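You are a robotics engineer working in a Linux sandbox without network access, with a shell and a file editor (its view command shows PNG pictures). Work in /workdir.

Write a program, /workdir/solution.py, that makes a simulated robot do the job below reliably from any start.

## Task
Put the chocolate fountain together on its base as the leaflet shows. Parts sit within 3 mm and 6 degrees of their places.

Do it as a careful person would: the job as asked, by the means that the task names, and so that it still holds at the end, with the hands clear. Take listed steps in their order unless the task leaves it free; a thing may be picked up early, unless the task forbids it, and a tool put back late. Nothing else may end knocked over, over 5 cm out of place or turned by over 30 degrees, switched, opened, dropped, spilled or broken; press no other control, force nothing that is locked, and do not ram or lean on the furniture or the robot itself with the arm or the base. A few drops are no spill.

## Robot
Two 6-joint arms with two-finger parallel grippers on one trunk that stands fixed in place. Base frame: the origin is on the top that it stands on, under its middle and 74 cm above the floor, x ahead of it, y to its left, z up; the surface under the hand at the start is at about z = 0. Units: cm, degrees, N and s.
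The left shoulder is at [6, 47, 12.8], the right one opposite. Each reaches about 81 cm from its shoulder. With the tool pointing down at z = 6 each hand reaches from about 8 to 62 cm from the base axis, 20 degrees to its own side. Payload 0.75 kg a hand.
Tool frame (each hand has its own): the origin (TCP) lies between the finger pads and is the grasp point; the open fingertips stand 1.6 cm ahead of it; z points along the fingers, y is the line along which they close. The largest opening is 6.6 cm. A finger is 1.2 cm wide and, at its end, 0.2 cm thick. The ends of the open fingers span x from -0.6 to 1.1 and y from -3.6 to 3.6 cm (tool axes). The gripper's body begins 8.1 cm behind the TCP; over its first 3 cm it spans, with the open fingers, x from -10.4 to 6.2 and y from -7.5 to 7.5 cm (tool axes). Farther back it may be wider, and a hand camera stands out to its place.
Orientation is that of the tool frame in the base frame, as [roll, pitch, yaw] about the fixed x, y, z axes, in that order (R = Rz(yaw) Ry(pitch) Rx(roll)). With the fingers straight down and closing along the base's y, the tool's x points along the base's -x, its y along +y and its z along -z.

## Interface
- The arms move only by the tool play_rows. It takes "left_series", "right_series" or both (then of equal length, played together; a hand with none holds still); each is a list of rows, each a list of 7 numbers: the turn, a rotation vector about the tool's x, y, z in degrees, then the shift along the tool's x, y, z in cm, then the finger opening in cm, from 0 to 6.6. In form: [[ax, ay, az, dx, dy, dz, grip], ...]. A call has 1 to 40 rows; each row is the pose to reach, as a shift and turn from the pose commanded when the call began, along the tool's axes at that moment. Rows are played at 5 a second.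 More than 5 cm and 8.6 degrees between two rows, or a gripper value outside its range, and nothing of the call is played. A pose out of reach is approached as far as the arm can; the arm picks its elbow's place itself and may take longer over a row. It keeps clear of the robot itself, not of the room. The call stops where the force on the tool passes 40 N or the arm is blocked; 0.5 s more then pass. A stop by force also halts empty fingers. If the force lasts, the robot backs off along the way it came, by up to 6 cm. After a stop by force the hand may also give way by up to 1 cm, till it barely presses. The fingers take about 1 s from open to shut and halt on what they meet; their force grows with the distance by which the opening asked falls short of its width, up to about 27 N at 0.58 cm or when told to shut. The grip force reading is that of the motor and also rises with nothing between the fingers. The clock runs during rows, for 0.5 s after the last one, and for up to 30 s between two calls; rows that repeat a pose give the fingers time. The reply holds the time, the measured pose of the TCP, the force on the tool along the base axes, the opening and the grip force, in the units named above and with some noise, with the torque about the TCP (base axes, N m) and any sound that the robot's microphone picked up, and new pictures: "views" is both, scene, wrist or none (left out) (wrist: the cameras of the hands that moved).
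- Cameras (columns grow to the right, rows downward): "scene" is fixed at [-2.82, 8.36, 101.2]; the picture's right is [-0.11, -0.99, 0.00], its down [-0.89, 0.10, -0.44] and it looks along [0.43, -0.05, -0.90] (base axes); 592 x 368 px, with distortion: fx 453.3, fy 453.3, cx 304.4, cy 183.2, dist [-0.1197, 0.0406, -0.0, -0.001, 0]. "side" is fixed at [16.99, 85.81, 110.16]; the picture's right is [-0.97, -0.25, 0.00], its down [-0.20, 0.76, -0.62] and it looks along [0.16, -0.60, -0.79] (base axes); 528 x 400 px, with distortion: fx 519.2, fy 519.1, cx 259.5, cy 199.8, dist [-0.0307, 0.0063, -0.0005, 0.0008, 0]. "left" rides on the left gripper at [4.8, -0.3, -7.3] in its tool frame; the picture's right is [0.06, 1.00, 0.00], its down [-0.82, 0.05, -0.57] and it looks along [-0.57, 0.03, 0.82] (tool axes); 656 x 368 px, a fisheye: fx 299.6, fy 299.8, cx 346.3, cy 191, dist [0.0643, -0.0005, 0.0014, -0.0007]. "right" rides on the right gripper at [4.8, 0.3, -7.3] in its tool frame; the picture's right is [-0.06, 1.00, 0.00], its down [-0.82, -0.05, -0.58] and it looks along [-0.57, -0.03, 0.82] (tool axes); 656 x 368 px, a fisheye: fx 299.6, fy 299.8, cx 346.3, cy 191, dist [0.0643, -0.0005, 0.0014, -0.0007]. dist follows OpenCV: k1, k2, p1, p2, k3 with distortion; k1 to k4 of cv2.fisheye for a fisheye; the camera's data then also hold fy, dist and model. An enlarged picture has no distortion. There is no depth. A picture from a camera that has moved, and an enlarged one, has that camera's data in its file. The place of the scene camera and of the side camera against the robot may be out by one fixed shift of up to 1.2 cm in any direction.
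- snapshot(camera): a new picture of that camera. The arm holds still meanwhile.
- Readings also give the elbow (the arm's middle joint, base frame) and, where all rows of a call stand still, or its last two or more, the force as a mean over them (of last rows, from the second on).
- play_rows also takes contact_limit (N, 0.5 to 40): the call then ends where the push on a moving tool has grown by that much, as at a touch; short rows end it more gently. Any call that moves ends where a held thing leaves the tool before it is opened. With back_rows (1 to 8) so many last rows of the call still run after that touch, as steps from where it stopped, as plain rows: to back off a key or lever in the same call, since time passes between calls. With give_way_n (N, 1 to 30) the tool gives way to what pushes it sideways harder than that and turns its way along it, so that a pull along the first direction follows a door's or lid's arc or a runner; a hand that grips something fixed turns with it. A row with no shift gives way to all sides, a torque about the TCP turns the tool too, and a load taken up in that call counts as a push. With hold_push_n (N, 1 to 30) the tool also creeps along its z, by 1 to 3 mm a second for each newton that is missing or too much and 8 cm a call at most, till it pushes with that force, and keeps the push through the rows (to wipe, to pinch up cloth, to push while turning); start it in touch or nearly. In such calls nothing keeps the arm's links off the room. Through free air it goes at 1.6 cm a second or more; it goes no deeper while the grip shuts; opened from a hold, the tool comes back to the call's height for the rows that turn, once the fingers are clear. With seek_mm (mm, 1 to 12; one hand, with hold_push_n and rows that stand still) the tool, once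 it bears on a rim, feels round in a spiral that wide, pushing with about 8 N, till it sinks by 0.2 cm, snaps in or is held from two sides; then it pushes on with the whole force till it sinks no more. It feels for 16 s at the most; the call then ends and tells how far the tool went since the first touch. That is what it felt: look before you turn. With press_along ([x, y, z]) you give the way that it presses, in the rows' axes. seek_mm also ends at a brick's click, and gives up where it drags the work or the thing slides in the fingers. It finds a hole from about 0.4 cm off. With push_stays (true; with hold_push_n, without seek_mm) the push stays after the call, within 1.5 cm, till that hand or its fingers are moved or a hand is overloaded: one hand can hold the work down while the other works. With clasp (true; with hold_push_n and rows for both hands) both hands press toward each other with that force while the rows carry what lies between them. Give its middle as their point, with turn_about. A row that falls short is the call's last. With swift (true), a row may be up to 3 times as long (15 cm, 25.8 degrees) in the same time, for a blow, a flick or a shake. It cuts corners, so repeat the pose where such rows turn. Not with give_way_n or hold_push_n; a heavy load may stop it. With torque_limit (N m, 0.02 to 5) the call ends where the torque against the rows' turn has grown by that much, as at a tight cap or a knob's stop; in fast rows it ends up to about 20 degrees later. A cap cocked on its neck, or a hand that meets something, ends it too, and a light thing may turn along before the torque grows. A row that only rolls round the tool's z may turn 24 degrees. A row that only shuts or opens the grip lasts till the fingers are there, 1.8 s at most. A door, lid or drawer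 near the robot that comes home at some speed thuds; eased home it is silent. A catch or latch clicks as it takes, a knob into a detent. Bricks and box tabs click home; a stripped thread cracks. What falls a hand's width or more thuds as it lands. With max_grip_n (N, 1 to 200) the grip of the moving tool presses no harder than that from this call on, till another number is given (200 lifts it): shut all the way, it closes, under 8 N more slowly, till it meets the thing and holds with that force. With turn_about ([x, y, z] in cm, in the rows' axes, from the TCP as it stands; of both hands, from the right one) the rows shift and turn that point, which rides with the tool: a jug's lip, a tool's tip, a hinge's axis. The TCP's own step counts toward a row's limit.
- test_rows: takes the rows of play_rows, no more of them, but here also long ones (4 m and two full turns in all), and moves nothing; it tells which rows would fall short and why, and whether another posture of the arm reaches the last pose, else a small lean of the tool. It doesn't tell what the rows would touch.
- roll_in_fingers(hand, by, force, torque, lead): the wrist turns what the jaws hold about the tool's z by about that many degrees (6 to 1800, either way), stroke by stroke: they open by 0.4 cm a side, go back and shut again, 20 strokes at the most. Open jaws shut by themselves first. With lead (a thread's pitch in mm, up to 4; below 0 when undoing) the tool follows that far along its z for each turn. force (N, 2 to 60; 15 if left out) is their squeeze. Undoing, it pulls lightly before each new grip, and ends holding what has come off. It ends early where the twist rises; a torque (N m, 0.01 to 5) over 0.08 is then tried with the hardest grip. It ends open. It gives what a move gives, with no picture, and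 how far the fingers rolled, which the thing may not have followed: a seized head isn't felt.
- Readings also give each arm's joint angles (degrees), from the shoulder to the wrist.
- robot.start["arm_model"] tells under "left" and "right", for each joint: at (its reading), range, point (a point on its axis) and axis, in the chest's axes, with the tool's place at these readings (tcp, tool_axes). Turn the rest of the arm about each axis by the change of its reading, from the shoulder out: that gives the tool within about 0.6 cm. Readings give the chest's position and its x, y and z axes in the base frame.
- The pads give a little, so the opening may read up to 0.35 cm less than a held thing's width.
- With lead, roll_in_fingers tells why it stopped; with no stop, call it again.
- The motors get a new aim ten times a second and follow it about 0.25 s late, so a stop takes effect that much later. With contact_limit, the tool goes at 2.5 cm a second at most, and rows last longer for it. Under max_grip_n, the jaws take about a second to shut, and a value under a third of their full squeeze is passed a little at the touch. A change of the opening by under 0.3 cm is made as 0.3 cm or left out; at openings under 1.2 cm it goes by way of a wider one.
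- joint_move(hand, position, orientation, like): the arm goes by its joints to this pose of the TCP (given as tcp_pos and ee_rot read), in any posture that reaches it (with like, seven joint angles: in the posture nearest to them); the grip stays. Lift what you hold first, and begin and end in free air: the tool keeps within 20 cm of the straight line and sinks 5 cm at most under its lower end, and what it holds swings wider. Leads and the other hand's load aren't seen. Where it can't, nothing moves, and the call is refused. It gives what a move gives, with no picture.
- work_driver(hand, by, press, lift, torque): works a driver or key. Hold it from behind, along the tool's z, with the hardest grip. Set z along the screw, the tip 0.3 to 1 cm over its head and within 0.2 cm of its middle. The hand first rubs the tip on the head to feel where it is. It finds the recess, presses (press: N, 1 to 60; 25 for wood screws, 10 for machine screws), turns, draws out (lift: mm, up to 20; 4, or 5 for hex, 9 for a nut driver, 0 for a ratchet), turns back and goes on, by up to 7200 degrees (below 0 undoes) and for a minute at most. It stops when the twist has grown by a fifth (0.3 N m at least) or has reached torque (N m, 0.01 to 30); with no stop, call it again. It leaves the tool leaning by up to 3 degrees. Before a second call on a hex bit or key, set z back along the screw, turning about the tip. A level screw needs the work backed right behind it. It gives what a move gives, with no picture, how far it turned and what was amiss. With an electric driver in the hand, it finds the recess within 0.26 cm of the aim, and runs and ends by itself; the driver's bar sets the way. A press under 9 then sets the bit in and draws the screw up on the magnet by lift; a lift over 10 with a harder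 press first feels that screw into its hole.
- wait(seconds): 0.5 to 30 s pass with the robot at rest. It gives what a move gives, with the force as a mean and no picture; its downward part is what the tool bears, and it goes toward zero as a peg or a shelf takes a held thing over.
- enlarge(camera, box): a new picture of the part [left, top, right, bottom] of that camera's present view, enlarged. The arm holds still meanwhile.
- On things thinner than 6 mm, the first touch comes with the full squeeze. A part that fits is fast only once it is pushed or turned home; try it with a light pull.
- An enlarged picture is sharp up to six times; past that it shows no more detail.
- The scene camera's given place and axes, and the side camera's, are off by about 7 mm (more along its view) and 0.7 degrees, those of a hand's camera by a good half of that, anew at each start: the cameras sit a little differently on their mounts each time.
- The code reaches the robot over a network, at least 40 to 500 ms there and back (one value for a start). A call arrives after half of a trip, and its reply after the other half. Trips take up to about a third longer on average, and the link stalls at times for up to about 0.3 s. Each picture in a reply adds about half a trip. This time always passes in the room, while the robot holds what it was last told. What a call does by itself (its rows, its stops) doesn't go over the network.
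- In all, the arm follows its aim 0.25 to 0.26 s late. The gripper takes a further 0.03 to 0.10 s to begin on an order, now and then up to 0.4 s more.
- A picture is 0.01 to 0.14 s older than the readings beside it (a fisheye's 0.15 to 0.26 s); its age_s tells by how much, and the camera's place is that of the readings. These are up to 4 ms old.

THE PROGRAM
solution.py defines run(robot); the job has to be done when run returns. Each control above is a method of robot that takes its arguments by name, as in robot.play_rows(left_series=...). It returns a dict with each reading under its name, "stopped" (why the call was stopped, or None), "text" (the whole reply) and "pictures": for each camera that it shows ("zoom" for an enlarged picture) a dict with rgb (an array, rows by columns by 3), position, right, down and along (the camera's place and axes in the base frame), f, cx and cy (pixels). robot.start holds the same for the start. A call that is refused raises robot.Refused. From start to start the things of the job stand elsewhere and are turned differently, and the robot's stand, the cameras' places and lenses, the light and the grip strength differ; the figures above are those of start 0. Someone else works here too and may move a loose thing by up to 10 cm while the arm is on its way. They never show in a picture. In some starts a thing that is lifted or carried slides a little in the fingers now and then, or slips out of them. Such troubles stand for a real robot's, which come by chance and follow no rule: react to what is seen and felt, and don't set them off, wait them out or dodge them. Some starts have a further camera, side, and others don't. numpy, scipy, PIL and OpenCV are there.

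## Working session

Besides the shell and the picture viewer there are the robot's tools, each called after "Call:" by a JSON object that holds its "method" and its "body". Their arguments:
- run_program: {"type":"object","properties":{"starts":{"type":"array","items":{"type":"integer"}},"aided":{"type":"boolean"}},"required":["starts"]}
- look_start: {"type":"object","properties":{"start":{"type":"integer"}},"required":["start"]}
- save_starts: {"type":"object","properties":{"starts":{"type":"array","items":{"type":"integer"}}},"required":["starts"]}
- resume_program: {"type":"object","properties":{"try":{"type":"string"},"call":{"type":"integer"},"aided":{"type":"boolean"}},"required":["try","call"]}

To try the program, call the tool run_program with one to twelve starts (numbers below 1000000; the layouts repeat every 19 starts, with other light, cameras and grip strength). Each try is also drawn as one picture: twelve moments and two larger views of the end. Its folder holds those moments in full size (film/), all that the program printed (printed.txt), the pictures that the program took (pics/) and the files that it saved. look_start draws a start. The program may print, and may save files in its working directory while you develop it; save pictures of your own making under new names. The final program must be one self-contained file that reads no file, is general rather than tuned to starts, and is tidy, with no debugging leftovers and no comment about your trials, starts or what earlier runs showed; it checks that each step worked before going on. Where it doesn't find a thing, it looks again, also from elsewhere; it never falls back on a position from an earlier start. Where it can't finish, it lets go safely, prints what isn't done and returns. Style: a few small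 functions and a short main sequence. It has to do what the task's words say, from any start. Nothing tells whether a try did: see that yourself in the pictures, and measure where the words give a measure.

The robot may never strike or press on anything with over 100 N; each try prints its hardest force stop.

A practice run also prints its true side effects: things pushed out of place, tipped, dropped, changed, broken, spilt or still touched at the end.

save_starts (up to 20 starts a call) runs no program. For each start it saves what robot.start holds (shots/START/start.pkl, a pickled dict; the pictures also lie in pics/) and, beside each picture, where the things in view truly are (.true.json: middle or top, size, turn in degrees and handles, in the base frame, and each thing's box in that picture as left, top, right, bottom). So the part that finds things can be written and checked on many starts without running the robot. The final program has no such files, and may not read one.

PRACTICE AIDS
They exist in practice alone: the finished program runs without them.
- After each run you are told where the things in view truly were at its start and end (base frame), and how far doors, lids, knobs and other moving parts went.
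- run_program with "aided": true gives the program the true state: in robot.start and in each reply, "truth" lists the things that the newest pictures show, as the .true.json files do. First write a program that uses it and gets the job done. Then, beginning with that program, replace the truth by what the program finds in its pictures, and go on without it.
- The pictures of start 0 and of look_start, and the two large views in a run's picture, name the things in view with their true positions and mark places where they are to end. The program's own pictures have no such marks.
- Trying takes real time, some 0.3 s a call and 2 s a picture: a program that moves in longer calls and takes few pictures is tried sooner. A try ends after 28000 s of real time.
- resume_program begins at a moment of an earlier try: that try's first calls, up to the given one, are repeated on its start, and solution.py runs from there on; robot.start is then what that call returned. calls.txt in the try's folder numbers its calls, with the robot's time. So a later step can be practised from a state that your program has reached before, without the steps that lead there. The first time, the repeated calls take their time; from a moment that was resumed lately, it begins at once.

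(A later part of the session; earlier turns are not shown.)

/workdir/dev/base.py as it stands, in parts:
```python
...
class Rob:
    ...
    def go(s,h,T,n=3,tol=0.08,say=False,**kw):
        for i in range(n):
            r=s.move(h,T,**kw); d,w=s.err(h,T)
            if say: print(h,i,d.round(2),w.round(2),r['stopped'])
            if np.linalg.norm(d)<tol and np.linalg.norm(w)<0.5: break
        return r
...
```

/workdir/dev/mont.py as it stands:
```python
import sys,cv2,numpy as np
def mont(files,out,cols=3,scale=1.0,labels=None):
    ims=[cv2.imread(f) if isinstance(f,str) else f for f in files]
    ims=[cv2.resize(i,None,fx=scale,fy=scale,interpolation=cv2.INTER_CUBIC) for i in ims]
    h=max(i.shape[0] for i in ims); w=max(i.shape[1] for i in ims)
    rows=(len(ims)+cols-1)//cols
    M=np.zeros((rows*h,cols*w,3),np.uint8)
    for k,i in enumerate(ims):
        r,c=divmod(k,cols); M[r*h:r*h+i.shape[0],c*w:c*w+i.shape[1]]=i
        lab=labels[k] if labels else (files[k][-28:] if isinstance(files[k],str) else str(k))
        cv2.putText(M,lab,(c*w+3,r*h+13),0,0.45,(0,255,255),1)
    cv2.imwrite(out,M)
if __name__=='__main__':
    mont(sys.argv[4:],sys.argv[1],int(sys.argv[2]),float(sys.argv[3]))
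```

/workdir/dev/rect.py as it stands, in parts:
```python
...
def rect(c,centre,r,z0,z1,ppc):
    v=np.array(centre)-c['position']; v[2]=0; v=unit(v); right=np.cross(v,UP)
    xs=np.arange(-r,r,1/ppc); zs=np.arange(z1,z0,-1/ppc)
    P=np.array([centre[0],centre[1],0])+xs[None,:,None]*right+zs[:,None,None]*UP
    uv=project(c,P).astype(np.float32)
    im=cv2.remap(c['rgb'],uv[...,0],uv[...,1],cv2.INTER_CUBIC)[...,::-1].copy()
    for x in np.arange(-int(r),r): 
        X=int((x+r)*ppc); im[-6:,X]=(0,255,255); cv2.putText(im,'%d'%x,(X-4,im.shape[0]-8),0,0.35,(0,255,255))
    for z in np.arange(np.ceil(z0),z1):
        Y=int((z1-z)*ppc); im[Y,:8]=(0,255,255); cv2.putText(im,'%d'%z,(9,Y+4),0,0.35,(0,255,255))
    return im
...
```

View /workdir/view/s2.png

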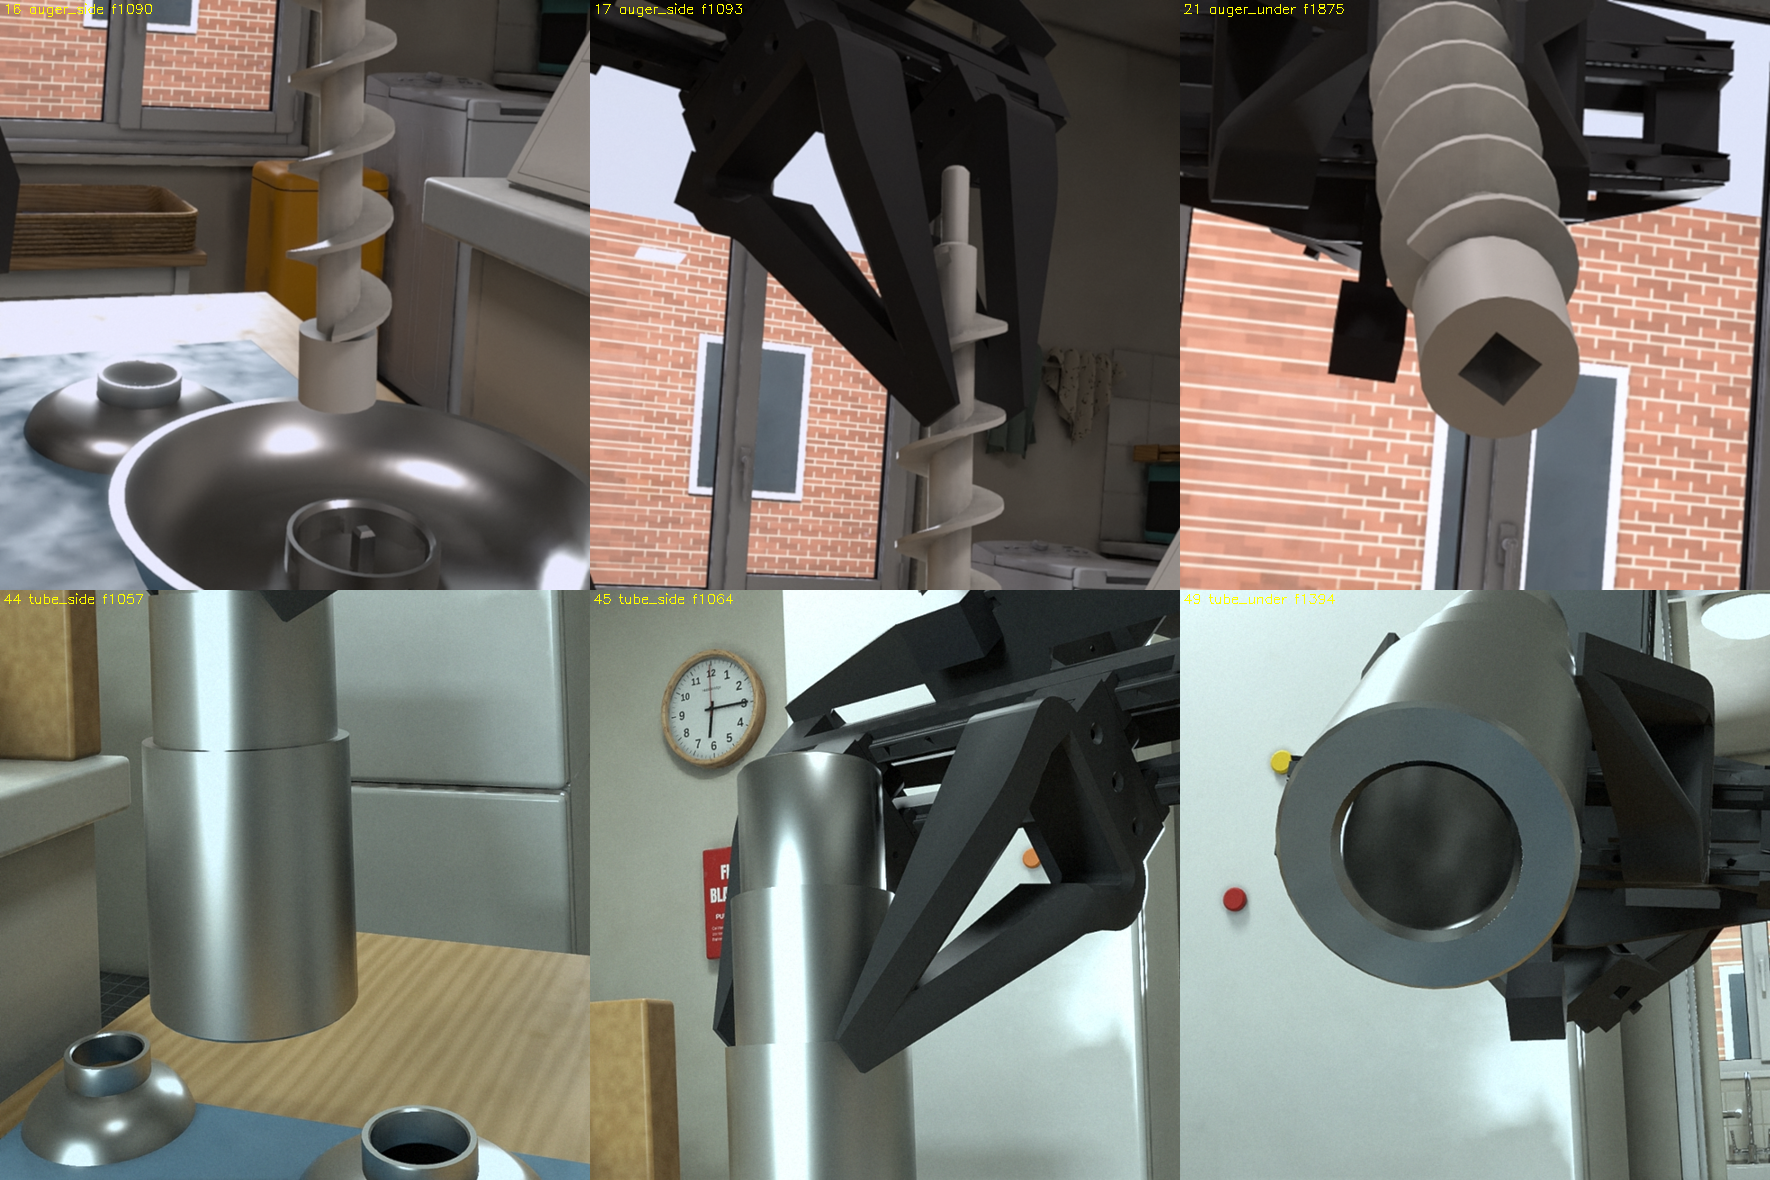

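```bash
cd /workdir
cat > dev/vision.py <<'E'
import cv2
import numpy as np
from scipy.ndimage import gaussian_filter1d
from scipy.spatial.transform import Rotation

UP = np.array([0.0, 0.0, 1.0])


# ---------------------------------------------------------------- geometry

def unit(v):
    return v / (np.linalg.norm(v, axis=-1, keepdims=True) + 1e-12)


def pose(place, axes=np.eye(3)):
    T = np.eye(4)
    T[:3, :3], T[:3, 3] = axes, place
    return T


def turn(vector):
    """The matrix of a rotation vector in degrees."""
    return Rotation.from_rotvec(vector, degrees=True).as_matrix()


def apply(T, points):
    return np.asarray(points, float) @ T[:3, :3].T + T[:3, 3]


def nudged(T, step):
    """T shifted by step[:3] and turned about its own origin by step[3:], in base axes."""
    return pose(T[:3, 3] + step[:3], turn(step[3:]) @ T[:3, :3])


def offset(T, origin):
    """The step that takes origin to T."""
    spin = Rotation.from_matrix(T[:3, :3] @ origin[:3, :3].T).as_rotvec(degrees=True)
    return np.r_[T[:3, 3] - origin[:3, 3], spin]


def project(camera, points):
    ray = np.asarray(points, float) - camera["position"]
    depth = np.maximum(ray @ camera["along"], 1e-3)
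    x, y = ray @ camera["right"] / depth, ray @ camera["down"] / depth
    r, k = np.hypot(x, y) + 1e-12, camera.get("dist")
    if camera.get("model") == "fisheye":
        t = np.arctan(r)
        scale = t * np.polyval([*k[::-1], 1], t * t) / r
        x, y = x * scale, y * scale
    elif camera.get("model") == "radial":
        scale = np.polyval([k[4], k[1], k[0], 1], np.minimum(r * r, 1))
        x, y = (x * scale + 2 * k[2] * x * y + k[3] * (r * r + 2 * x * x),
                y * scale + 2 * k[3] * x * y + k[2] * (r * r + 2 * y * y))
    return np.stack([camera["f"] * x + camera["cx"], camera.get("fy", camera["f"]) * y + camera["cy"]], -1)


# ---------------------------------------------------------------- shapes

def polyline(corners, step):
    """Points along a chain of corners, and the way that it runs at each."""
    corners = np.asarray(corners, float)
    run = np.r_[0, np.cumsum(np.linalg.norm(np.diff(corners, axis=0), axis=1))]
    at = np.arange(step / 2, run[-1], step)
    leg = np.searchsorted(run, at) - 1
    way = unit(corners[leg + 1] - corners[leg])
    return np.c_[corners[leg] + way * (at - run[leg])[:, None], way]


class Lathe:
    """A solid of revolution, from its (radius, height) outline taken anticlockwise."""
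    CELL = 0.02

    def __init__(self, outline, smooth=()):
        self.outline, self.smooth = np.array(outline, float), smooth
        self.radius, self.height = self.outline.max(0)
        self.mask = np.zeros((int(self.height / self.CELL) + 2, int(self.radius / self.CELL) + 2), np.uint8)
        cv2.fillPoly(self.mask, [np.round(self.outline / self.CELL).astype(np.int32)], 1)
        self.mask = cv2.erode(self.mask, np.ones((3, 3), np.uint8))
        self.mask[0] = 0

    def contains(self, p):
        row = np.clip(p[..., 2] / self.CELL + 0.5, 0, self.mask.shape[0] - 1).astype(int)
        column = np.minimum(np.hypot(p[..., 0], p[..., 1]) / self.CELL + 0.5, self.mask.shape[1] - 1).astype(int)
        return self.mask[row, column] > 0

    def edges(self, eye, step):
        """Creases and silhouettes as seen from eye: rows of a point and a tangent."""
        ends = np.roll(self.outline, -1, 0)
        normals = unit(ends - self.outline)[:, ::-1] * [1, -1]
        reach, bearing = np.hypot(*eye[:2]), np.arctan2(eye[1], eye[0])
        found = []; self.tags = []
        for i, ((r, z), (r2, z2)) in enumerate(zip(self.outline, ends)):
            a = np.arange(0, 2 * np.pi * r, step) / max(r, 1e-6)
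            facing = [nr * (reach * np.cos(a - bearing) - r) + nz * (eye[2] - z) > 0 for nr, nz in normals[[i - 1, i]]]
            a = a[facing[0] ^ facing[1] if i in self.smooth else facing[0] | facing[1]]
            found.append(np.c_[r * np.cos(a), r * np.sin(a), z + 0 * a, -np.sin(a), np.cos(a), 0 * a]); self.tags += [(i,i)]*len(a)
            nr, nz = normals[i]
            cosine = (nr * r - nz * (eye[2] - z)) / (nr * reach + 1e-9)
            if nr > 0 and abs(cosine) < 1:
                for b in bearing + np.arccos(cosine) * np.array([-1, 1]):
                    found.append(polyline([[q * np.cos(b), q * np.sin(b), h] for q, h in ((r, z), (r2, z2))], step)); self.tags += [(i,(i+1)%len(ends))]*len(found[-1])
        return np.vstack(found)


def hidden(points, eye, things):
    """Which points one of the things, each a shape and its pose, hides from the eye."""
    out = np.zeros(len(points), bool)
    for shape, T in things:
        back = np.linalg.inv(T)
        start = apply(back, points)
        way = unit(apply(back, eye) - start)
        size = np.hypot(shape.radius, shape.height / 2)
        nearest = np.sum((UP * shape.height / 2 - start) * way, 1)
        run = np.maximum(nearest - size, 0.07)[:, None] + np.arange(0, 2 * size, 0.07)
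        out |= shape.contains(start[:, None] + run[..., None] * way[:, None]).any(1)
    return out


# ---------------------------------------------------------------- edges in pictures

def gradients(picture):
    """The picture's colour gradients along columns and rows, in units of its noise."""
    if "gradients" not in picture:
        image = cv2.GaussianBlur(np.sqrt(picture["rgb"].astype(np.float32) + 12), (0, 0), 0.9)
        gx, gy = cv2.Sobel(image, -1, 1, 0), cv2.Sobel(image, -1, 0, 1)
        noise = max(np.percentile(np.sqrt((gx * gx + gy * gy).sum(2)), 35), 0.15)
        picture["gradients"] = gx / noise, gy / noise
    return picture["gradients"]


def strength(gx, gy, nx, ny):
    """How clearly an edge runs across the direction (nx, ny)."""
    across = np.linalg.norm(gx * nx + gy * ny, axis=-1)
    return np.maximum(across - np.linalg.norm(gx * ny - gy * nx, axis=-1), 0)


def visible_edges(picture, shape, T, others=(), spacing=7, margin=3):
    """The shape's edges in view: pixel, normal, and how both follow a step of the pose."""
    eye = picture["position"]
    step = spacing * np.linalg.norm(apply(T, UP * shape.height / 2) - eye) / picture["f"]
    edges = shape.edges(apply(np.linalg.inv(T), eye), step)
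    points = apply(T, edges[:, :3])
    pixels = project(picture, points)
    keep = np.flatnonzero(((pixels > margin) & (pixels < np.array(picture["rgb"].shape[1::-1]) - margin)).all(1))
    keep = keep[~hidden(points[keep], eye, [(shape, T), *others])]
    visible_edges.keep = keep; visible_edges.local = edges[keep, :3]
    points, pixels = points[keep], pixels[keep]
    flow = np.stack([project(picture, points + 0.01 * e) - pixels for e in np.eye(3)], -1) / 0.01
    normals = unit(np.einsum("nij,nj->ni", flow, edges[keep, 3:] @ T[:3, :3].T))[:, ::-1] * [1, -1]
    shift = np.einsum("ni,nij->nj", normals, flow)
    return pixels, normals, flow, np.c_[shift, np.radians(np.cross(points - T[:3, 3], shift))]


def crossings(picture, pixels, normals, reach):
    """The edges met along each normal, per pixel of the way: how sure, and just where."""
    way = np.arange(-reach, reach + 1)
    line = pixels[:, None] + way[:, None] * normals[:, None]
    side = (normals[:, ::-1] * [1, -1])[:, None]
    maps = [(line + k * side).astype(np.float32) for k in (-2, 0, 2)]
    gx, gy = (sum(cv2.remap(g, m, None, cv2.INTER_LINEAR) for m in maps) / 3 for g in gradients(picture))
    g = strength(gx, gy, normals[:, None, :1], normals[:, None, 1:])
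    before, after = np.roll(g, 1, 1), np.roll(g, -1, 1)
    sure = np.where((g > before) & (g >= after), g * g / (g * g + 9), 0)
    sure[:, [0, -1]] = 0
    return sure, way + np.clip(0.5 * (after - before) / (2 * g - before - after + 1e-9), -0.5, 0.5)


def align(sure, where, jacobian, prior, centre, starts, blurs):
    """Pull each start (a step of the pose) onto the edges; the best step, its information and score."""
    rows, reach, steps = np.arange(len(sure)), sure.shape[1] // 2, starts
    products = (jacobian[:, :, None] * jacobian[:, None]).reshape(len(sure), -1)
    for blur in blurs:
        mass, moment = (gaussian_filter1d(a, blur, axis=1, mode="constant") * 2.5 * blur for a in (sure, sure * where))
        aim, weight = moment / (mass + 1e-9), mass / (mass + 0.3) / (blur * blur * 4)
        for _ in range(5):
            at = np.clip(np.rint(steps @ jacobian.T), -reach, reach).astype(int) + reach
            w = weight[rows, at]
            information = (w @ products).reshape(-1, 6, 6)
            steps = np.linalg.solve(information + prior, ((w * aim[rows, at]) @ jacobian + prior @ centre)[..., None])[..., 0]
        hits = np.minimum(mass[rows, at], 1)
        scores = hits.sum(1) - 0.5 * np.einsum("ki,ij,kj->k", steps - centre, prior, steps - centre)
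        best = np.argsort(-scores)[:max(len(steps) // 2, 1)]
        steps, information, hits = steps[best], information[best], hits[best]
    return steps[0], information[0], hits[0]


class Fit:
    def __init__(self, T, information=np.zeros((6, 6)), score=0.0, count=0):
        self.T, self.information, self.score, self.count = T, information, score, count


def fit(pictures, shape, T, spread, others=(), reach=24, tries=120, believed=None):
    """The pose near T at which the shape's edges lie on those of the pictures."""
    prior, believed = np.linalg.inv(spread), T if believed is None else believed
    chance = np.random.default_rng(0)
    for blurs in ((reach / 6, reach / 12, 1.2), (2, 1.2), (1, 0.8)):
        views = [(p, *visible_edges(p, shape, T, others)) for p in pictures]
        views = [(*crossings(p, px, n, reach), J) for p, px, n, _, J in views if len(px)]
        if sum(len(v[0]) for v in views) < 20:
            return Fit(T)
        sure, where, jacobian = (np.vstack(a) for a in zip(*views))
        cloud = np.linalg.inv(prior + jacobian.T @ jacobian / len(sure) / (0.25 * reach) ** 2)
        starts = np.r_[np.zeros((1, 6)), chance.multivariate_normal(np.zeros(6), cloud, tries, method="eigh")]
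        step, information, hits = align(sure, where, jacobian, prior, offset(believed, T), starts, blurs)
        T, reach, tries = nudged(T, step), max(reach // 2, 6), tries // 3
    return Fit(T, information, hits.mean(), len(hits))


def scan(picture, shape, T, shifts, grid, others=()):
    """How well the shape's edges match the picture at each shift of T; grid is the shifts' spacing."""
    size = grid * picture["f"] / np.linalg.norm(T[:3, 3] - picture["position"])
    slack = int(round(size))
    if ("bins", slack) not in picture:
        maps = []
        for a in np.arange(12) * np.pi / 12:
            g = strength(*gradients(picture), np.float32(np.cos(a)), np.float32(np.sin(a)))
            g = cv2.dilate(g * g / (g * g + 9), np.ones((slack // 2 * 2 + 1,) * 2, np.uint8))
            maps.append(np.pad(g - cv2.blur(g, (6 * slack + 9,) * 2), 1))
        picture["bins", slack] = np.array(maps)
    maps = picture["bins", slack]
    pixels, normals, flow, _ = visible_edges(picture, shape, T, others, max(1.5 * size, 4), -60)
    if len(pixels) < 10:
        return np.zeros(len(shifts))
    some = slice(None, None, len(pixels) // 200 + 1)
    bins = np.rint(np.arctan2(normals[some, 1], normals[some, 0]) * 12 / np.pi).astype(int) % 12
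    at = np.rint(pixels[some, :, None] + flow[some] @ shifts.T).astype(np.int32) + 1
    return maps[bins[:, None], np.clip(at[:, 1], 0, maps.shape[1] - 1), np.clip(at[:, 0], 0, maps.shape[2] - 1)].mean(0)


def doubt(shift, tilt, spin=None):
    """A covariance of a pose from its standard deviations, in cm and degrees."""
    return np.diag(np.r_[np.ones(3) * shift, tilt, tilt, tilt if spin is None else spin] ** 2.0)


def locate(picture, shape, T, slack, spread, others=(), peaks=4):
    """Search across the view within slack (cm) of T, then fit the best few places."""
    way = unit(T[:3, 3] - picture["position"])
    across = unit(np.cross(way, picture["down"]))
    grid = max(slack / 22, 2 * np.linalg.norm(T[:3, 3] - picture["position"]) / picture["f"])
    u, v = (a.ravel() for a in np.meshgrid(*[np.arange(-slack, slack + grid, grid)] * 2))
    shifts = u[:, None] * across + v[:, None] * np.cross(way, across)
    scores, fits = scan(picture, shape, T, shifts, grid, others), []
    for _ in range(peaks):
        shift = shifts[np.argmax(scores)]
        scores[np.linalg.norm(shifts - shift, axis=1) < 5 * grid] = -1
        fits.append(fit([picture], shape, pose(T[:3, 3] + shift, T[:3, :3]), spread, others, believed=T))
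    return max(fits, key=lambda f: f.score * np.sqrt(f.count))
E
cat > dev/shapes0.py <<'E'
from vision import *
def tier(R,ro,ri):
    # outer: rim, knee1, knee2, collar foot, collar top; inner
    return Lathe([(R-0.15,0),(R,0),(R-0.4,0.75),((R+ro)/2+0.1,1.5),(ro,1.9),(ro,3.1),(ri+0.05,3.1),(ri,3.05),(ri,1.95),(ri+0.25,1.7),((R+ro)/2,1.35),(R-0.55,0.65)],smooth=(2,3,10,11))
SHAPES={
'large':tier(6.4,2.5,2.15),'medium':tier(5.2,2.25,1.92),'small':tier(4.0,2.03,1.7),
'tube':Lathe([(1.5,0),(2.2,0),(2.3,0.1),(2.3,6.0),(2.05,6.0),(2.05,9.2),(1.83,9.2),(1.83,12.2),(1.6,12.2),(1.6,14.9),(1.5,15),(1.35,15),(1.35,0.15)]),
'crown':Lathe([(1.8,0),(2.05,0),(2.05,1.4),(2.9,2.7),(2.9,3.5),(2.65,3.5),(2.65,2.7),(1.7,1.5),(1.7,0.1)]),
'guide':Lathe([(0.5,0),(1.1,0),(1.28,0.18),(1.28,0.7),(1.6,0.7),(1.6,1.72),(1.52,1.8),(0.35,1.8),(0.35,0.15)]),
'base':Lathe([(0,0),(7.2,0),(7.2,3.0),(6.8,4.6),(7.6,5.6),(8.8,7.7),(8.35,7.7),(7.2,5.9),(5.5,4.9),(2.7,4.6),(2.7,6.0),(2.5,6.0),(2.38,5.88),(2.38,4.6),(0,4.6)],smooth=(2,4,7,8)),
}
E
cat > dev/viz.py <<'E'
from vision import *
from mont import mont
import pickle
NAMES={'base':'chocolate fountain base','auger':'fountain auger','tube':'fountain tube','large':'large fountain tier','medium':'medium fountain tier','small':'small fountain tier','guide':'auger guide','crown':'fountain crown'}
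def draw(pic,things,crop=None,size=None,others=(),spacing=7):
    im=pic['rgb'][...,::-1].copy(); s=1; o=np.zeros(2); P=[]
    for sh,T in things:
        P.append(visible_edges(pic,sh,T,[t for t in things if t[0] is not sh]+list(others),spacing)[0])
    P=np.vstack(P) if P else np.zeros((0,2))
    if crop is not None and len(P):
        c=(P.min(0)+P.max(0))/2; r=(P.max(0)-P.min(0)).max()/2+crop; s=size/(2*r); o=c-r
        im=cv2.warpAffine(im,np.array([[s,0,-o[0]*s],[0,s,-o[1]*s]]),(size,size),flags=cv2.INTER_CUBIC)
    for p in (P-o)*s: cv2.circle(im,(int(round(p[0]*8)),int(round(p[1]*8))),7,(0,0,255),-1,cv2.LINE_AA,3)
    return im
def truth(e,k):
    for t in e.get('truth') or []:
        if t['name']==NAMES[k]: return t
def tpose(t): return pose(np.array(t['centre'])-UP*t['size'][2]/2,turn(UP*t['yaw']))
def load(n): return pickle.load(open('/workdir/runs/%s/log.pkl'%n,'rb'))
def pic(e): return list(e['pictures'].values())[0]
E
cat > dev/g1.py <<'E'
from viz import *; from shapes0 import *
import time
V={k:[] for k in SHAPES}
for run in ('003_start1','003_start2','003_start6','004_start2','005_start12','005_start2','005_start13','005_start17'):
    L=load(run)
    for i,e in enumerate(L):
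        k=e['tag'].split('_')[0]
        if k in SHAPES and e['pictures'] and 'cam' in e and truth(e,k):
            t=truth(e,k); T=tpose(t); p=pic(e)
            if e['tag'].endswith('under'):
                h='left' if e['cam']=='right' else 'right'; sg=1 if h=='left' else -1
                R=turn(UP*-sg*90)@turn([0,-t['tilt'],0]); T=pose(np.array(t['centre'])-R[:,2]*t['size'][2]/2,R)
            if t['tilt']>5 and not e['tag'].endswith('under'): continue
            t0=time.time(); f=locate(p,SHAPES[k],T,2.5,doubt(1.2,4 if e['cam'] in('left','right') else 0.7))
            V[k].append((p,f.T,f.score)); print(k,run[4:],i,e['cam'],'%.2f'%f.score,f.count,offset(f.T,T).round(1),'%.1fs'%(time.time()-t0)) if k in('base',) else 0
pickle.dump(V,open('/tmp/V.pkl','wb'))
for k in V: print(k,[round(v[2],2) for v in V[k]])
E
cd dev; time python3 g1.py
```

```text
base start1 4 scene 0.61 440 [-0.5 -0.2  1.4 -0.3 -0.3 -0. ] 0.3s
base start1 12 scene 0.55 408 [-0.4 -0.5  0.8 -0.4  0.   0. ] 0.3s
base start1 13 side 0.51 542 [ 0.1  0.4  0.1  0.2  0.1 -0. ] 0.3s
base start1 21 side 0.44 440 [-0.2  0.3 -0.2  0.3 -0.  -0. ] 0.3s
base start2 4 scene 0.62 430 [ 0.6 -1.2  0.3 -0.4 -0.1  0. ] 0.3s
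base start2 12 scene 0.43 466 [ 1.  -1.2 -0.2 -0.8 -0.7 -0. ] 0.3s
base start2 13 side 0.47 591 [ 0.8  0.6 -1.   0.1 -0.2  0. ] 0.3s
base start2 21 side 0.41 455 [ 0.5  0.3 -1.3  0.2 -0.2  0. ] 0.3s
base start6 4 scene 0.64 414 [ 0.2 -0.2 -1.2 -0.3 -0.2  0. ] 0.3s
base start6 12 scene 0.61 389 [ 0.4 -0.4 -2.2 -0.4 -0.4 -0. ] 0.3s
base start6 13 side 0.23 625 [-1.1 -0.  -1.1 -0.2 -0.3 -0. ] 0.3s
base start6 21 side 0.11 585 [-1.3  0.5 -1.   0.9 -0.2  0. ] 0.3s
large [np.float64(0.54), np.float64(0.44), np.float64(0.53), np.float64(0.46), np.float64(0.53), np.float64(0.45), np.float64(0.28), np.float64(0.54)]
medium [np.float64(0.52), np.float64(0.43), np.float64(0.59), np.float64(0.36), np.float64(0.6), np.float64(0.46), np.float64(0.57), np.float64(0.58)]
small [np.float64(0.53), np.float64(0.39), np.float64(0.49), np.float64(0.29), np.float64(0.54), np.float64(0.38), np.float64(0.66), np.float64(0.5)]
tube [np.float64(0.58), np.float64(0.65), np.float64(0.65), np.float64(0.59), np.float64(0.61), np.float64(0.51), 0.0, np.float64(0.69), np.float64(0.49), np.float64(0.35), np.float64(0.38), np.float64(0.66), np.float64(0.43), np.float64(0.36), np.float64(0.54), np.float64(0.46), np.float64(0.38)]
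crown [np.float64(0.61), np.float64(0.42), np.float64(0.58), np.float64(0.42), np.float64(0.22), np.float64(0.47)]
guide [np.float64(0.72), np.float64(0.54), np.float64(0.62), np.float64(0.4), np.float64(0.68), np.float64(0.44), np.float64(0.33), np.float64(0.34)]
base [np.float64(0.61), np.float64(0.55), np.float64(0.51), np.float64(0.44), np.float64(0.62), np.float64(0.43), np.float64(0.47), np.float64(0.41), np.float64(0.64), np.float64(0.61), np.float64(0.23), np.float64(0.11)]
real	0m21.588s
user	0m29.882s
sys	0m3.283s
```

```bash
cd /workdir/dev; cat > g2.py <<'E'
from viz import *; from shapes0 import *
import sys
V=pickle.load(open('/tmp/V.pkl','rb'))
def bundle(k,sh,views,rounds=((4,.15),(3,.1),(2,.1),(2,.1),(1.5,.05),(1.2,.05),(1,.05),(1,.05))):
    O=sh.outline.copy(); ur=sorted(set(O[:,0])); uz=sorted(set(O[:,1]))
    ir=np.array([ur.index(x) for x in O[:,0]]); iz=np.array([uz.index(x) for x in O[:,1]])+len(ur)
    x=np.r_[ur,uz]; fixed=[len(ur)-1,len(ur),len(x)-1]+([0] if ur[0]==0 else []); Ts=[v[1] for v in views]
    for blur,sg in rounds:
        sh=Lathe(np.c_[x[ir],x[iz]],sh.smooth); D=[]
        for (p,_,_),T in zip(views,Ts):
            px,n,flow,J=visible_edges(p,sh,T,spacing=5); tags=np.array(sh.tags)[visible_edges.keep]; loc=visible_edges.local
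            s=J[:,:3]@T[:3,:3]; dr=(s[:,:2]*unit(loc[:,:2])).sum(1); dz=s[:,2]
            a,b=sh.outline[tags[:,0]],sh.outline[tags[:,1]]; q=np.c_[np.hypot(loc[:,0],loc[:,1]),loc[:,2]]
            t=np.linalg.norm(q-a,axis=1)/(np.linalg.norm(b-a,axis=1)+1e-6); t[tags[:,0]==tags[:,1]]=0
            G=np.zeros((len(px),len(x))); r=np.arange(len(px))
            for col,w in((0,1-t),(1,t)): np.add.at(G,(r,ir[tags[:,col]]),w*dr); np.add.at(G,(r,iz[tags[:,col]]),w*dz)
            sure,where=crossings(p,px,n,16); D.append((J,G,sure,where))
        nv=len(D); N=len(x)+6*nv; d=np.zeros(N)
        for it in range(8):
            H=np.diag(np.r_[np.ones(len(x))/sg**2,np.tile([1,1,1,.1,.1,.1],nv)]); g=np.zeros(N); H[fixed,fixed]=1e9
            for j,(J,G,sure,where) in enumerate(D):
                idx=np.r_[np.arange(len(x)),len(x)+6*j+np.arange(6)]; A=np.c_[G,J]; cur=A@d[idx]
                K=sure*np.exp(-0.5*((where-cur[:,None])/blur)**2); m=K.sum(1); aim=(K*where).sum(1)/(m+1e-9); w=m/(m+.3)/blur**2/4
                H[np.ix_(idx,idx)]+=A.T@(A*w[:,None]); g[idx]+=A.T@(w*aim)
            d=np.linalg.solve(H,g)
        x=x+d[:len(x)]; Ts=[nudged(T,d[len(x)+6*j:][:6]) for j,T in enumerate(Ts)]
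    sh=Lathe(np.c_[x[ir],x[iz]],sh.smooth); sd=np.sqrt(np.diag(np.linalg.inv(H)))
    print(k,' '.join('(%.3f%s,%.3f%s)'%(x[a],'?'*int(sd[a]>.02),x[b],'?'*int(sd[b]>.02)) for a,b in zip(ir,iz)))
    fs=[fit([v[0]],sh,T,doubt(1,3)) for v,T in zip(views,Ts)]; print('   ',[float(round(f.score,2)) for f in fs])
    return sh,fs
ims=[]
for k in sys.argv[2:] or SHAPES:
    views=[v for v in V[k] if v[2]>0.27]
    sh,fs=bundle(k,SHAPES[k],views)
    pick={'base':[2,3,6],'tube':[1,7,8],'large':[1,3,6],'medium':[1,6,7],'small':[1,6,7],'crown':[1,3,4],'guide':[1,6,7]}[k]
    for j in pick:
        if j<len(views): ims.append(draw(views[j][0],[(sh,fs[j].T)],15,440,spacing=10))
mont(ims,'../view/%s.png'%sys.argv[1],4,1)
E
time python3 g2.py g1
```

```text
large (6.399,-0.000) (6.400,-0.000) (6.066,0.834?) (4.595?,1.504) (2.427,1.938) (2.427,3.100) (2.135,3.100) (2.116,3.038) (2.116,1.782) (2.156,1.872?) (4.450?,1.350?) (5.850?,0.650?)
    [0.73, 0.68, 0.75, 0.68, 0.77, 0.68, 0.31, 0.82]
medium (5.198,-0.000) (5.200,-0.000) (4.918?,0.647?) (3.888?,1.450) (2.186,1.892) (2.186,3.100) (1.927,3.100) (1.924,3.114) (1.924,1.688) (2.081,1.579?) (3.725?,1.350?) (4.650?,0.650?)
    [0.89, 0.69, 0.88, 0.64, 0.86, 0.8, 0.33, 0.68]
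small (3.999,-0.000) (4.000,-0.000) (3.686,0.719?) (3.064?,1.431?) (1.975,1.898) (1.975,3.100) (1.711,3.100) (1.655,2.997) (1.655,1.777) (1.961,1.759) (3.015?,1.350?) (3.450?,0.650?)
    [0.81, 0.65, 0.76, 0.42, 0.79, 0.63, 0.72, 0.77]
tube (1.448,0.000) (2.223,0.000) (2.300,0.099) (2.300,5.813?) (2.040,5.813?) (2.040,8.996) (1.805,8.996) (1.805,12.182) (1.557,12.182) (1.557,14.954) (1.448,15.000) (1.315,15.000) (1.315,0.174)
    [0.62, 0.66, 0.67, 0.71, 0.63, 0.63, 0.71, 0.54, 0.71, 0.66, 0.56, 0.6, 0.77, 0.58, 0.5, 0.83]
crown (1.727,0.000) (1.973,0.000) (1.973,1.485) (2.900,2.550) (2.900,3.500) (2.695,3.500) (2.695,2.550) (1.644,1.419) (1.644,0.080)
    [0.88, 0.85, 0.83, 0.94, 0.75]Traceback (most recent call last):
  File "/workdir/dev/g2.py", line 34, in <module>
    sh,fs=bundle(k,SHAPES[k],views)
          ~~~~~~^^^^^^^^^^^^^^^^^^^
  File "/workdir/dev/g2.py", line 17, in bundle
    sure,where=crossings(p,px,n,16); D.append((J,G,sure,where))
               ~~~~~~~~~^^^^^^^^^^^
  File "/workdir/dev/vision.py", line 160, in crossings
    gx, gy = (sum(cv2.remap(g, m, None, cv2.INTER_LINEAR) for m in maps) / 3 for g in gradients(picture))
    ^^^^^^
  File "/workdir/dev/vision.py", line 160, in <genexpr>
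    gx, gy = (sum(cv2.remap(g, m, None, cv2.INTER_LINEAR) for m in maps) / 3 for g in gradients(picture))
              ~~~^^^^^^^^^^^^^^^^^^^^^^^^^^^^^^^^^^^^^^^^^^^^^^^^^^^^^^^
  File "/workdir/dev/vision.py", line 160, in <genexpr>
    gx, gy = (sum(cv2.remap(g, m, None, cv2.INTER_LINEAR) for m in maps) / 3 for g in gradients(picture))
                  ~~~~~~~~~^^^^^^^^^^^^^^^^^^^^^^^^^^^^^^
cv2.error: OpenCV(4.12.0) /io/opencv/modules/imgproc/src/imgwarp.cpp:1703: error: (-215:Assertion failed) !_map1.empty() in function 'remap'


real	0m5.986s
user	0m6.086s
sys	0m1.434s
```

View /workdir/view/g1.png

```text
The path /workdir/view/g1.png does not exist. Please provide a valid path.
```

```bash
cd /workdir/dev; cat > shapes0.py <<'E'
from vision import *
def tier(R,ro,ri):
    return Lathe([(R-0.15,0),(R,0),(R-0.35,0.7),((R+ro)/2+0.15,1.45),(ro,1.9),(ro,3.1),(ri,3.1),(ri,1.85),(ri+0.15,1.7),((R+ro)/2,1.33),(R-0.5,0.62)],smooth=(2,3,9,10))
SHAPES={
'large':tier(6.4,2.44,2.14),'medium':tier(5.2,2.19,1.89),'small':tier(4.0,1.95,1.65),
'tube':Lathe([(1.47,0),(2.2,0),(2.3,0.1),(2.3,5.8),(2.05,5.8),(2.05,9.0),(1.8,9.0),(1.8,12.2),(1.55,12.2),(1.55,14.9),(1.45,15),(1.32,15),(1.32,0.15)]),
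'crown':Lathe([(1.73,0),(1.96,0),(1.96,1.45),(2.9,2.55),(2.9,3.5),(2.7,3.5),(2.7,2.56),(1.64,1.42),(1.64,0.08)]),
'guide':Lathe([(0.5,0),(1.1,0),(1.25,0.15),(1.25,0.7),(1.58,0.7),(1.58,1.72),(1.5,1.8),(0.36,1.8),(0.36,0.14)]),
'base':Lathe([(0,0),(7.2,0),(7.2,3.0),(6.8,4.6),(7.6,5.6),(8.8,7.7),(8.35,7.7),(7.2,5.9),(5.5,4.9),(2.7,4.61),(2.7,6.0),(2.5,6.0),(2.38,5.88),(2.38,4.61),(0,4.61)],smooth=(2,4,7,8)),
}
E
sed -i 's/views=\[v for v in V\[k\] if v\[2\]>0.27\]/views=[v for v in V[k] if v[2]>0.36]/' g2.py; python3 g1.py >/dev/null;  python3 g2.py g1 guide base tube large small crown medium
```

```text
Traceback (most recent call last):
  File "/workdir/dev/g2.py", line 34, in <module>
    sh,fs=bundle(k,SHAPES[k],views)
          ~~~~~~^^^^^^^^^^^^^^^^^^^
  File "/workdir/dev/g2.py", line 17, in bundle
    sure,where=crossings(p,px,n,16); D.append((J,G,sure,where))
               ~~~~~~~~~^^^^^^^^^^^
  File "/workdir/dev/vision.py", line 160, in crossings
    gx, gy = (sum(cv2.remap(g, m, None, cv2.INTER_LINEAR) for m in maps) / 3 for g in gradients(picture))
    ^^^^^^
  File "/workdir/dev/vision.py", line 160, in <genexpr>
    gx, gy = (sum(cv2.remap(g, m, None, cv2.INTER_LINEAR) for m in maps) / 3 for g in gradients(picture))
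              ~~~^^^^^^^^^^^^^^^^^^^^^^^^^^^^^^^^^^^^^^^^^^^^^^^^^^^^^^^
  File "/workdir/dev/vision.py", line 160, in <genexpr>
    gx, gy = (sum(cv2.remap(g, m, None, cv2.INTER_LINEAR) for m in maps) / 3 for g in gradients(picture))
                  ~~~~~~~~~^^^^^^^^^^^^^^^^^^^^^^^^^^^^^^
cv2.error: OpenCV(4.12.0) /io/opencv/modules/imgproc/src/imgwarp.cpp:1703: error: (-215:Assertion failed) !_map1.empty() in function 'remap'
```

View /workdir/view/g1.png

```text
The path /workdir/view/g1.png does not exist. Please provide a valid path.
```

```bash
cd /workdir/dev; sed -i 's/            sure,where=crossings(p,px,n,16); D.append((J,G,sure,where))/            sure,where=crossings(p,px,n,16) if len(px) else (np.zeros((0,33)),)*2; D.append((J,G,sure,where))/' g2.py; sed -i 's/    for p in (P-o)\*s:/    for p in np.clip((P-o)*s,-9,9999):/' viz.py;  python3 g2.py g1 guide base tube large small crown medium
```

```text
guide (0.500?,0.000) (1.110?,0.000) (1.312?,0.010) (1.312?,0.652?) (1.580,0.652?) (1.580,1.787?) (1.577?,1.800) (0.343?,1.800) (0.343?,0.222?)
    [0.0, 0.0, 0.0, 0.0, 0.0, 0.0, 0.66]
base (0.000,0.000) (6.989,0.000) (6.989,3.000?) (6.886?,4.452?) (7.591?,5.603?) (8.800,7.700) (8.318,7.700) (6.989,5.890?) (5.500?,4.900?) (2.646,4.599?) (2.646,6.396?) (2.477,6.396?) (2.457,5.714?) (2.457,4.599?) (0.000,4.599?)
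    [0.74, 0.47, 0.64, 0.0, 0.66, 0.53, 0.7, 0.0, 0.78, 0.61]
tube (1.445,0.000) (2.222,0.000) (2.300,0.100) (2.300,5.781?) (2.049,5.781?) (2.049,8.983) (1.816,8.983) (1.816,12.189) (1.572,12.189) (1.572,14.990) (1.541,15.000) (1.318,15.000) (1.318,0.175)
    [0.72, 0.74, 0.74, 0.76, 0.72, 0.64, 0.72, 0.5, 0.72, 0.69, 0.58, 0.57, 0.76, 0.58, 0.51, 0.83]
large (6.400,-0.000) (6.400,-0.000) (6.107?,0.712?) (4.570?,1.450?) (2.418,1.873) (2.418,3.100) (2.127,3.100) (2.127,1.749) (2.157,1.878?) (4.420?,1.330?) (5.900?,0.620?)
    [0.78, 0.71, 0.79, 0.72, 0.8, 0.72, 0.73]
small (3.997,-0.000) (4.000,-0.000) (3.692?,0.709?) (3.051?,1.435?) (1.976,1.898) (1.976,3.100) (1.708,3.100) (1.708,1.676) (1.659,1.845) (2.975?,1.330?) (3.500?,0.620?)
    [0.87, 0.62, 0.76, 0.79, 0.61, 0.72, 0.76]
crown (1.725,0.000) (1.970,0.000) (1.970,1.504) (2.900,2.610) (2.900,3.500) (2.684,3.500) (2.684,2.520) (1.641,1.417) (1.641,0.078)
    [0.84, 0.64, 0.87, 0.76, 0.76]
medium (5.199,-0.000) (5.200,-0.000) (4.915?,0.655?) (3.895?,1.447) (2.186,1.892) (2.186,3.100) (1.924,3.100) (1.924,1.691) (1.859,1.803) (3.695?,1.330?) (4.700?,0.620?)
    [0.87, 0.67, 0.87, 0.61, 0.86, 0.79, 0.34, 0.76]
```

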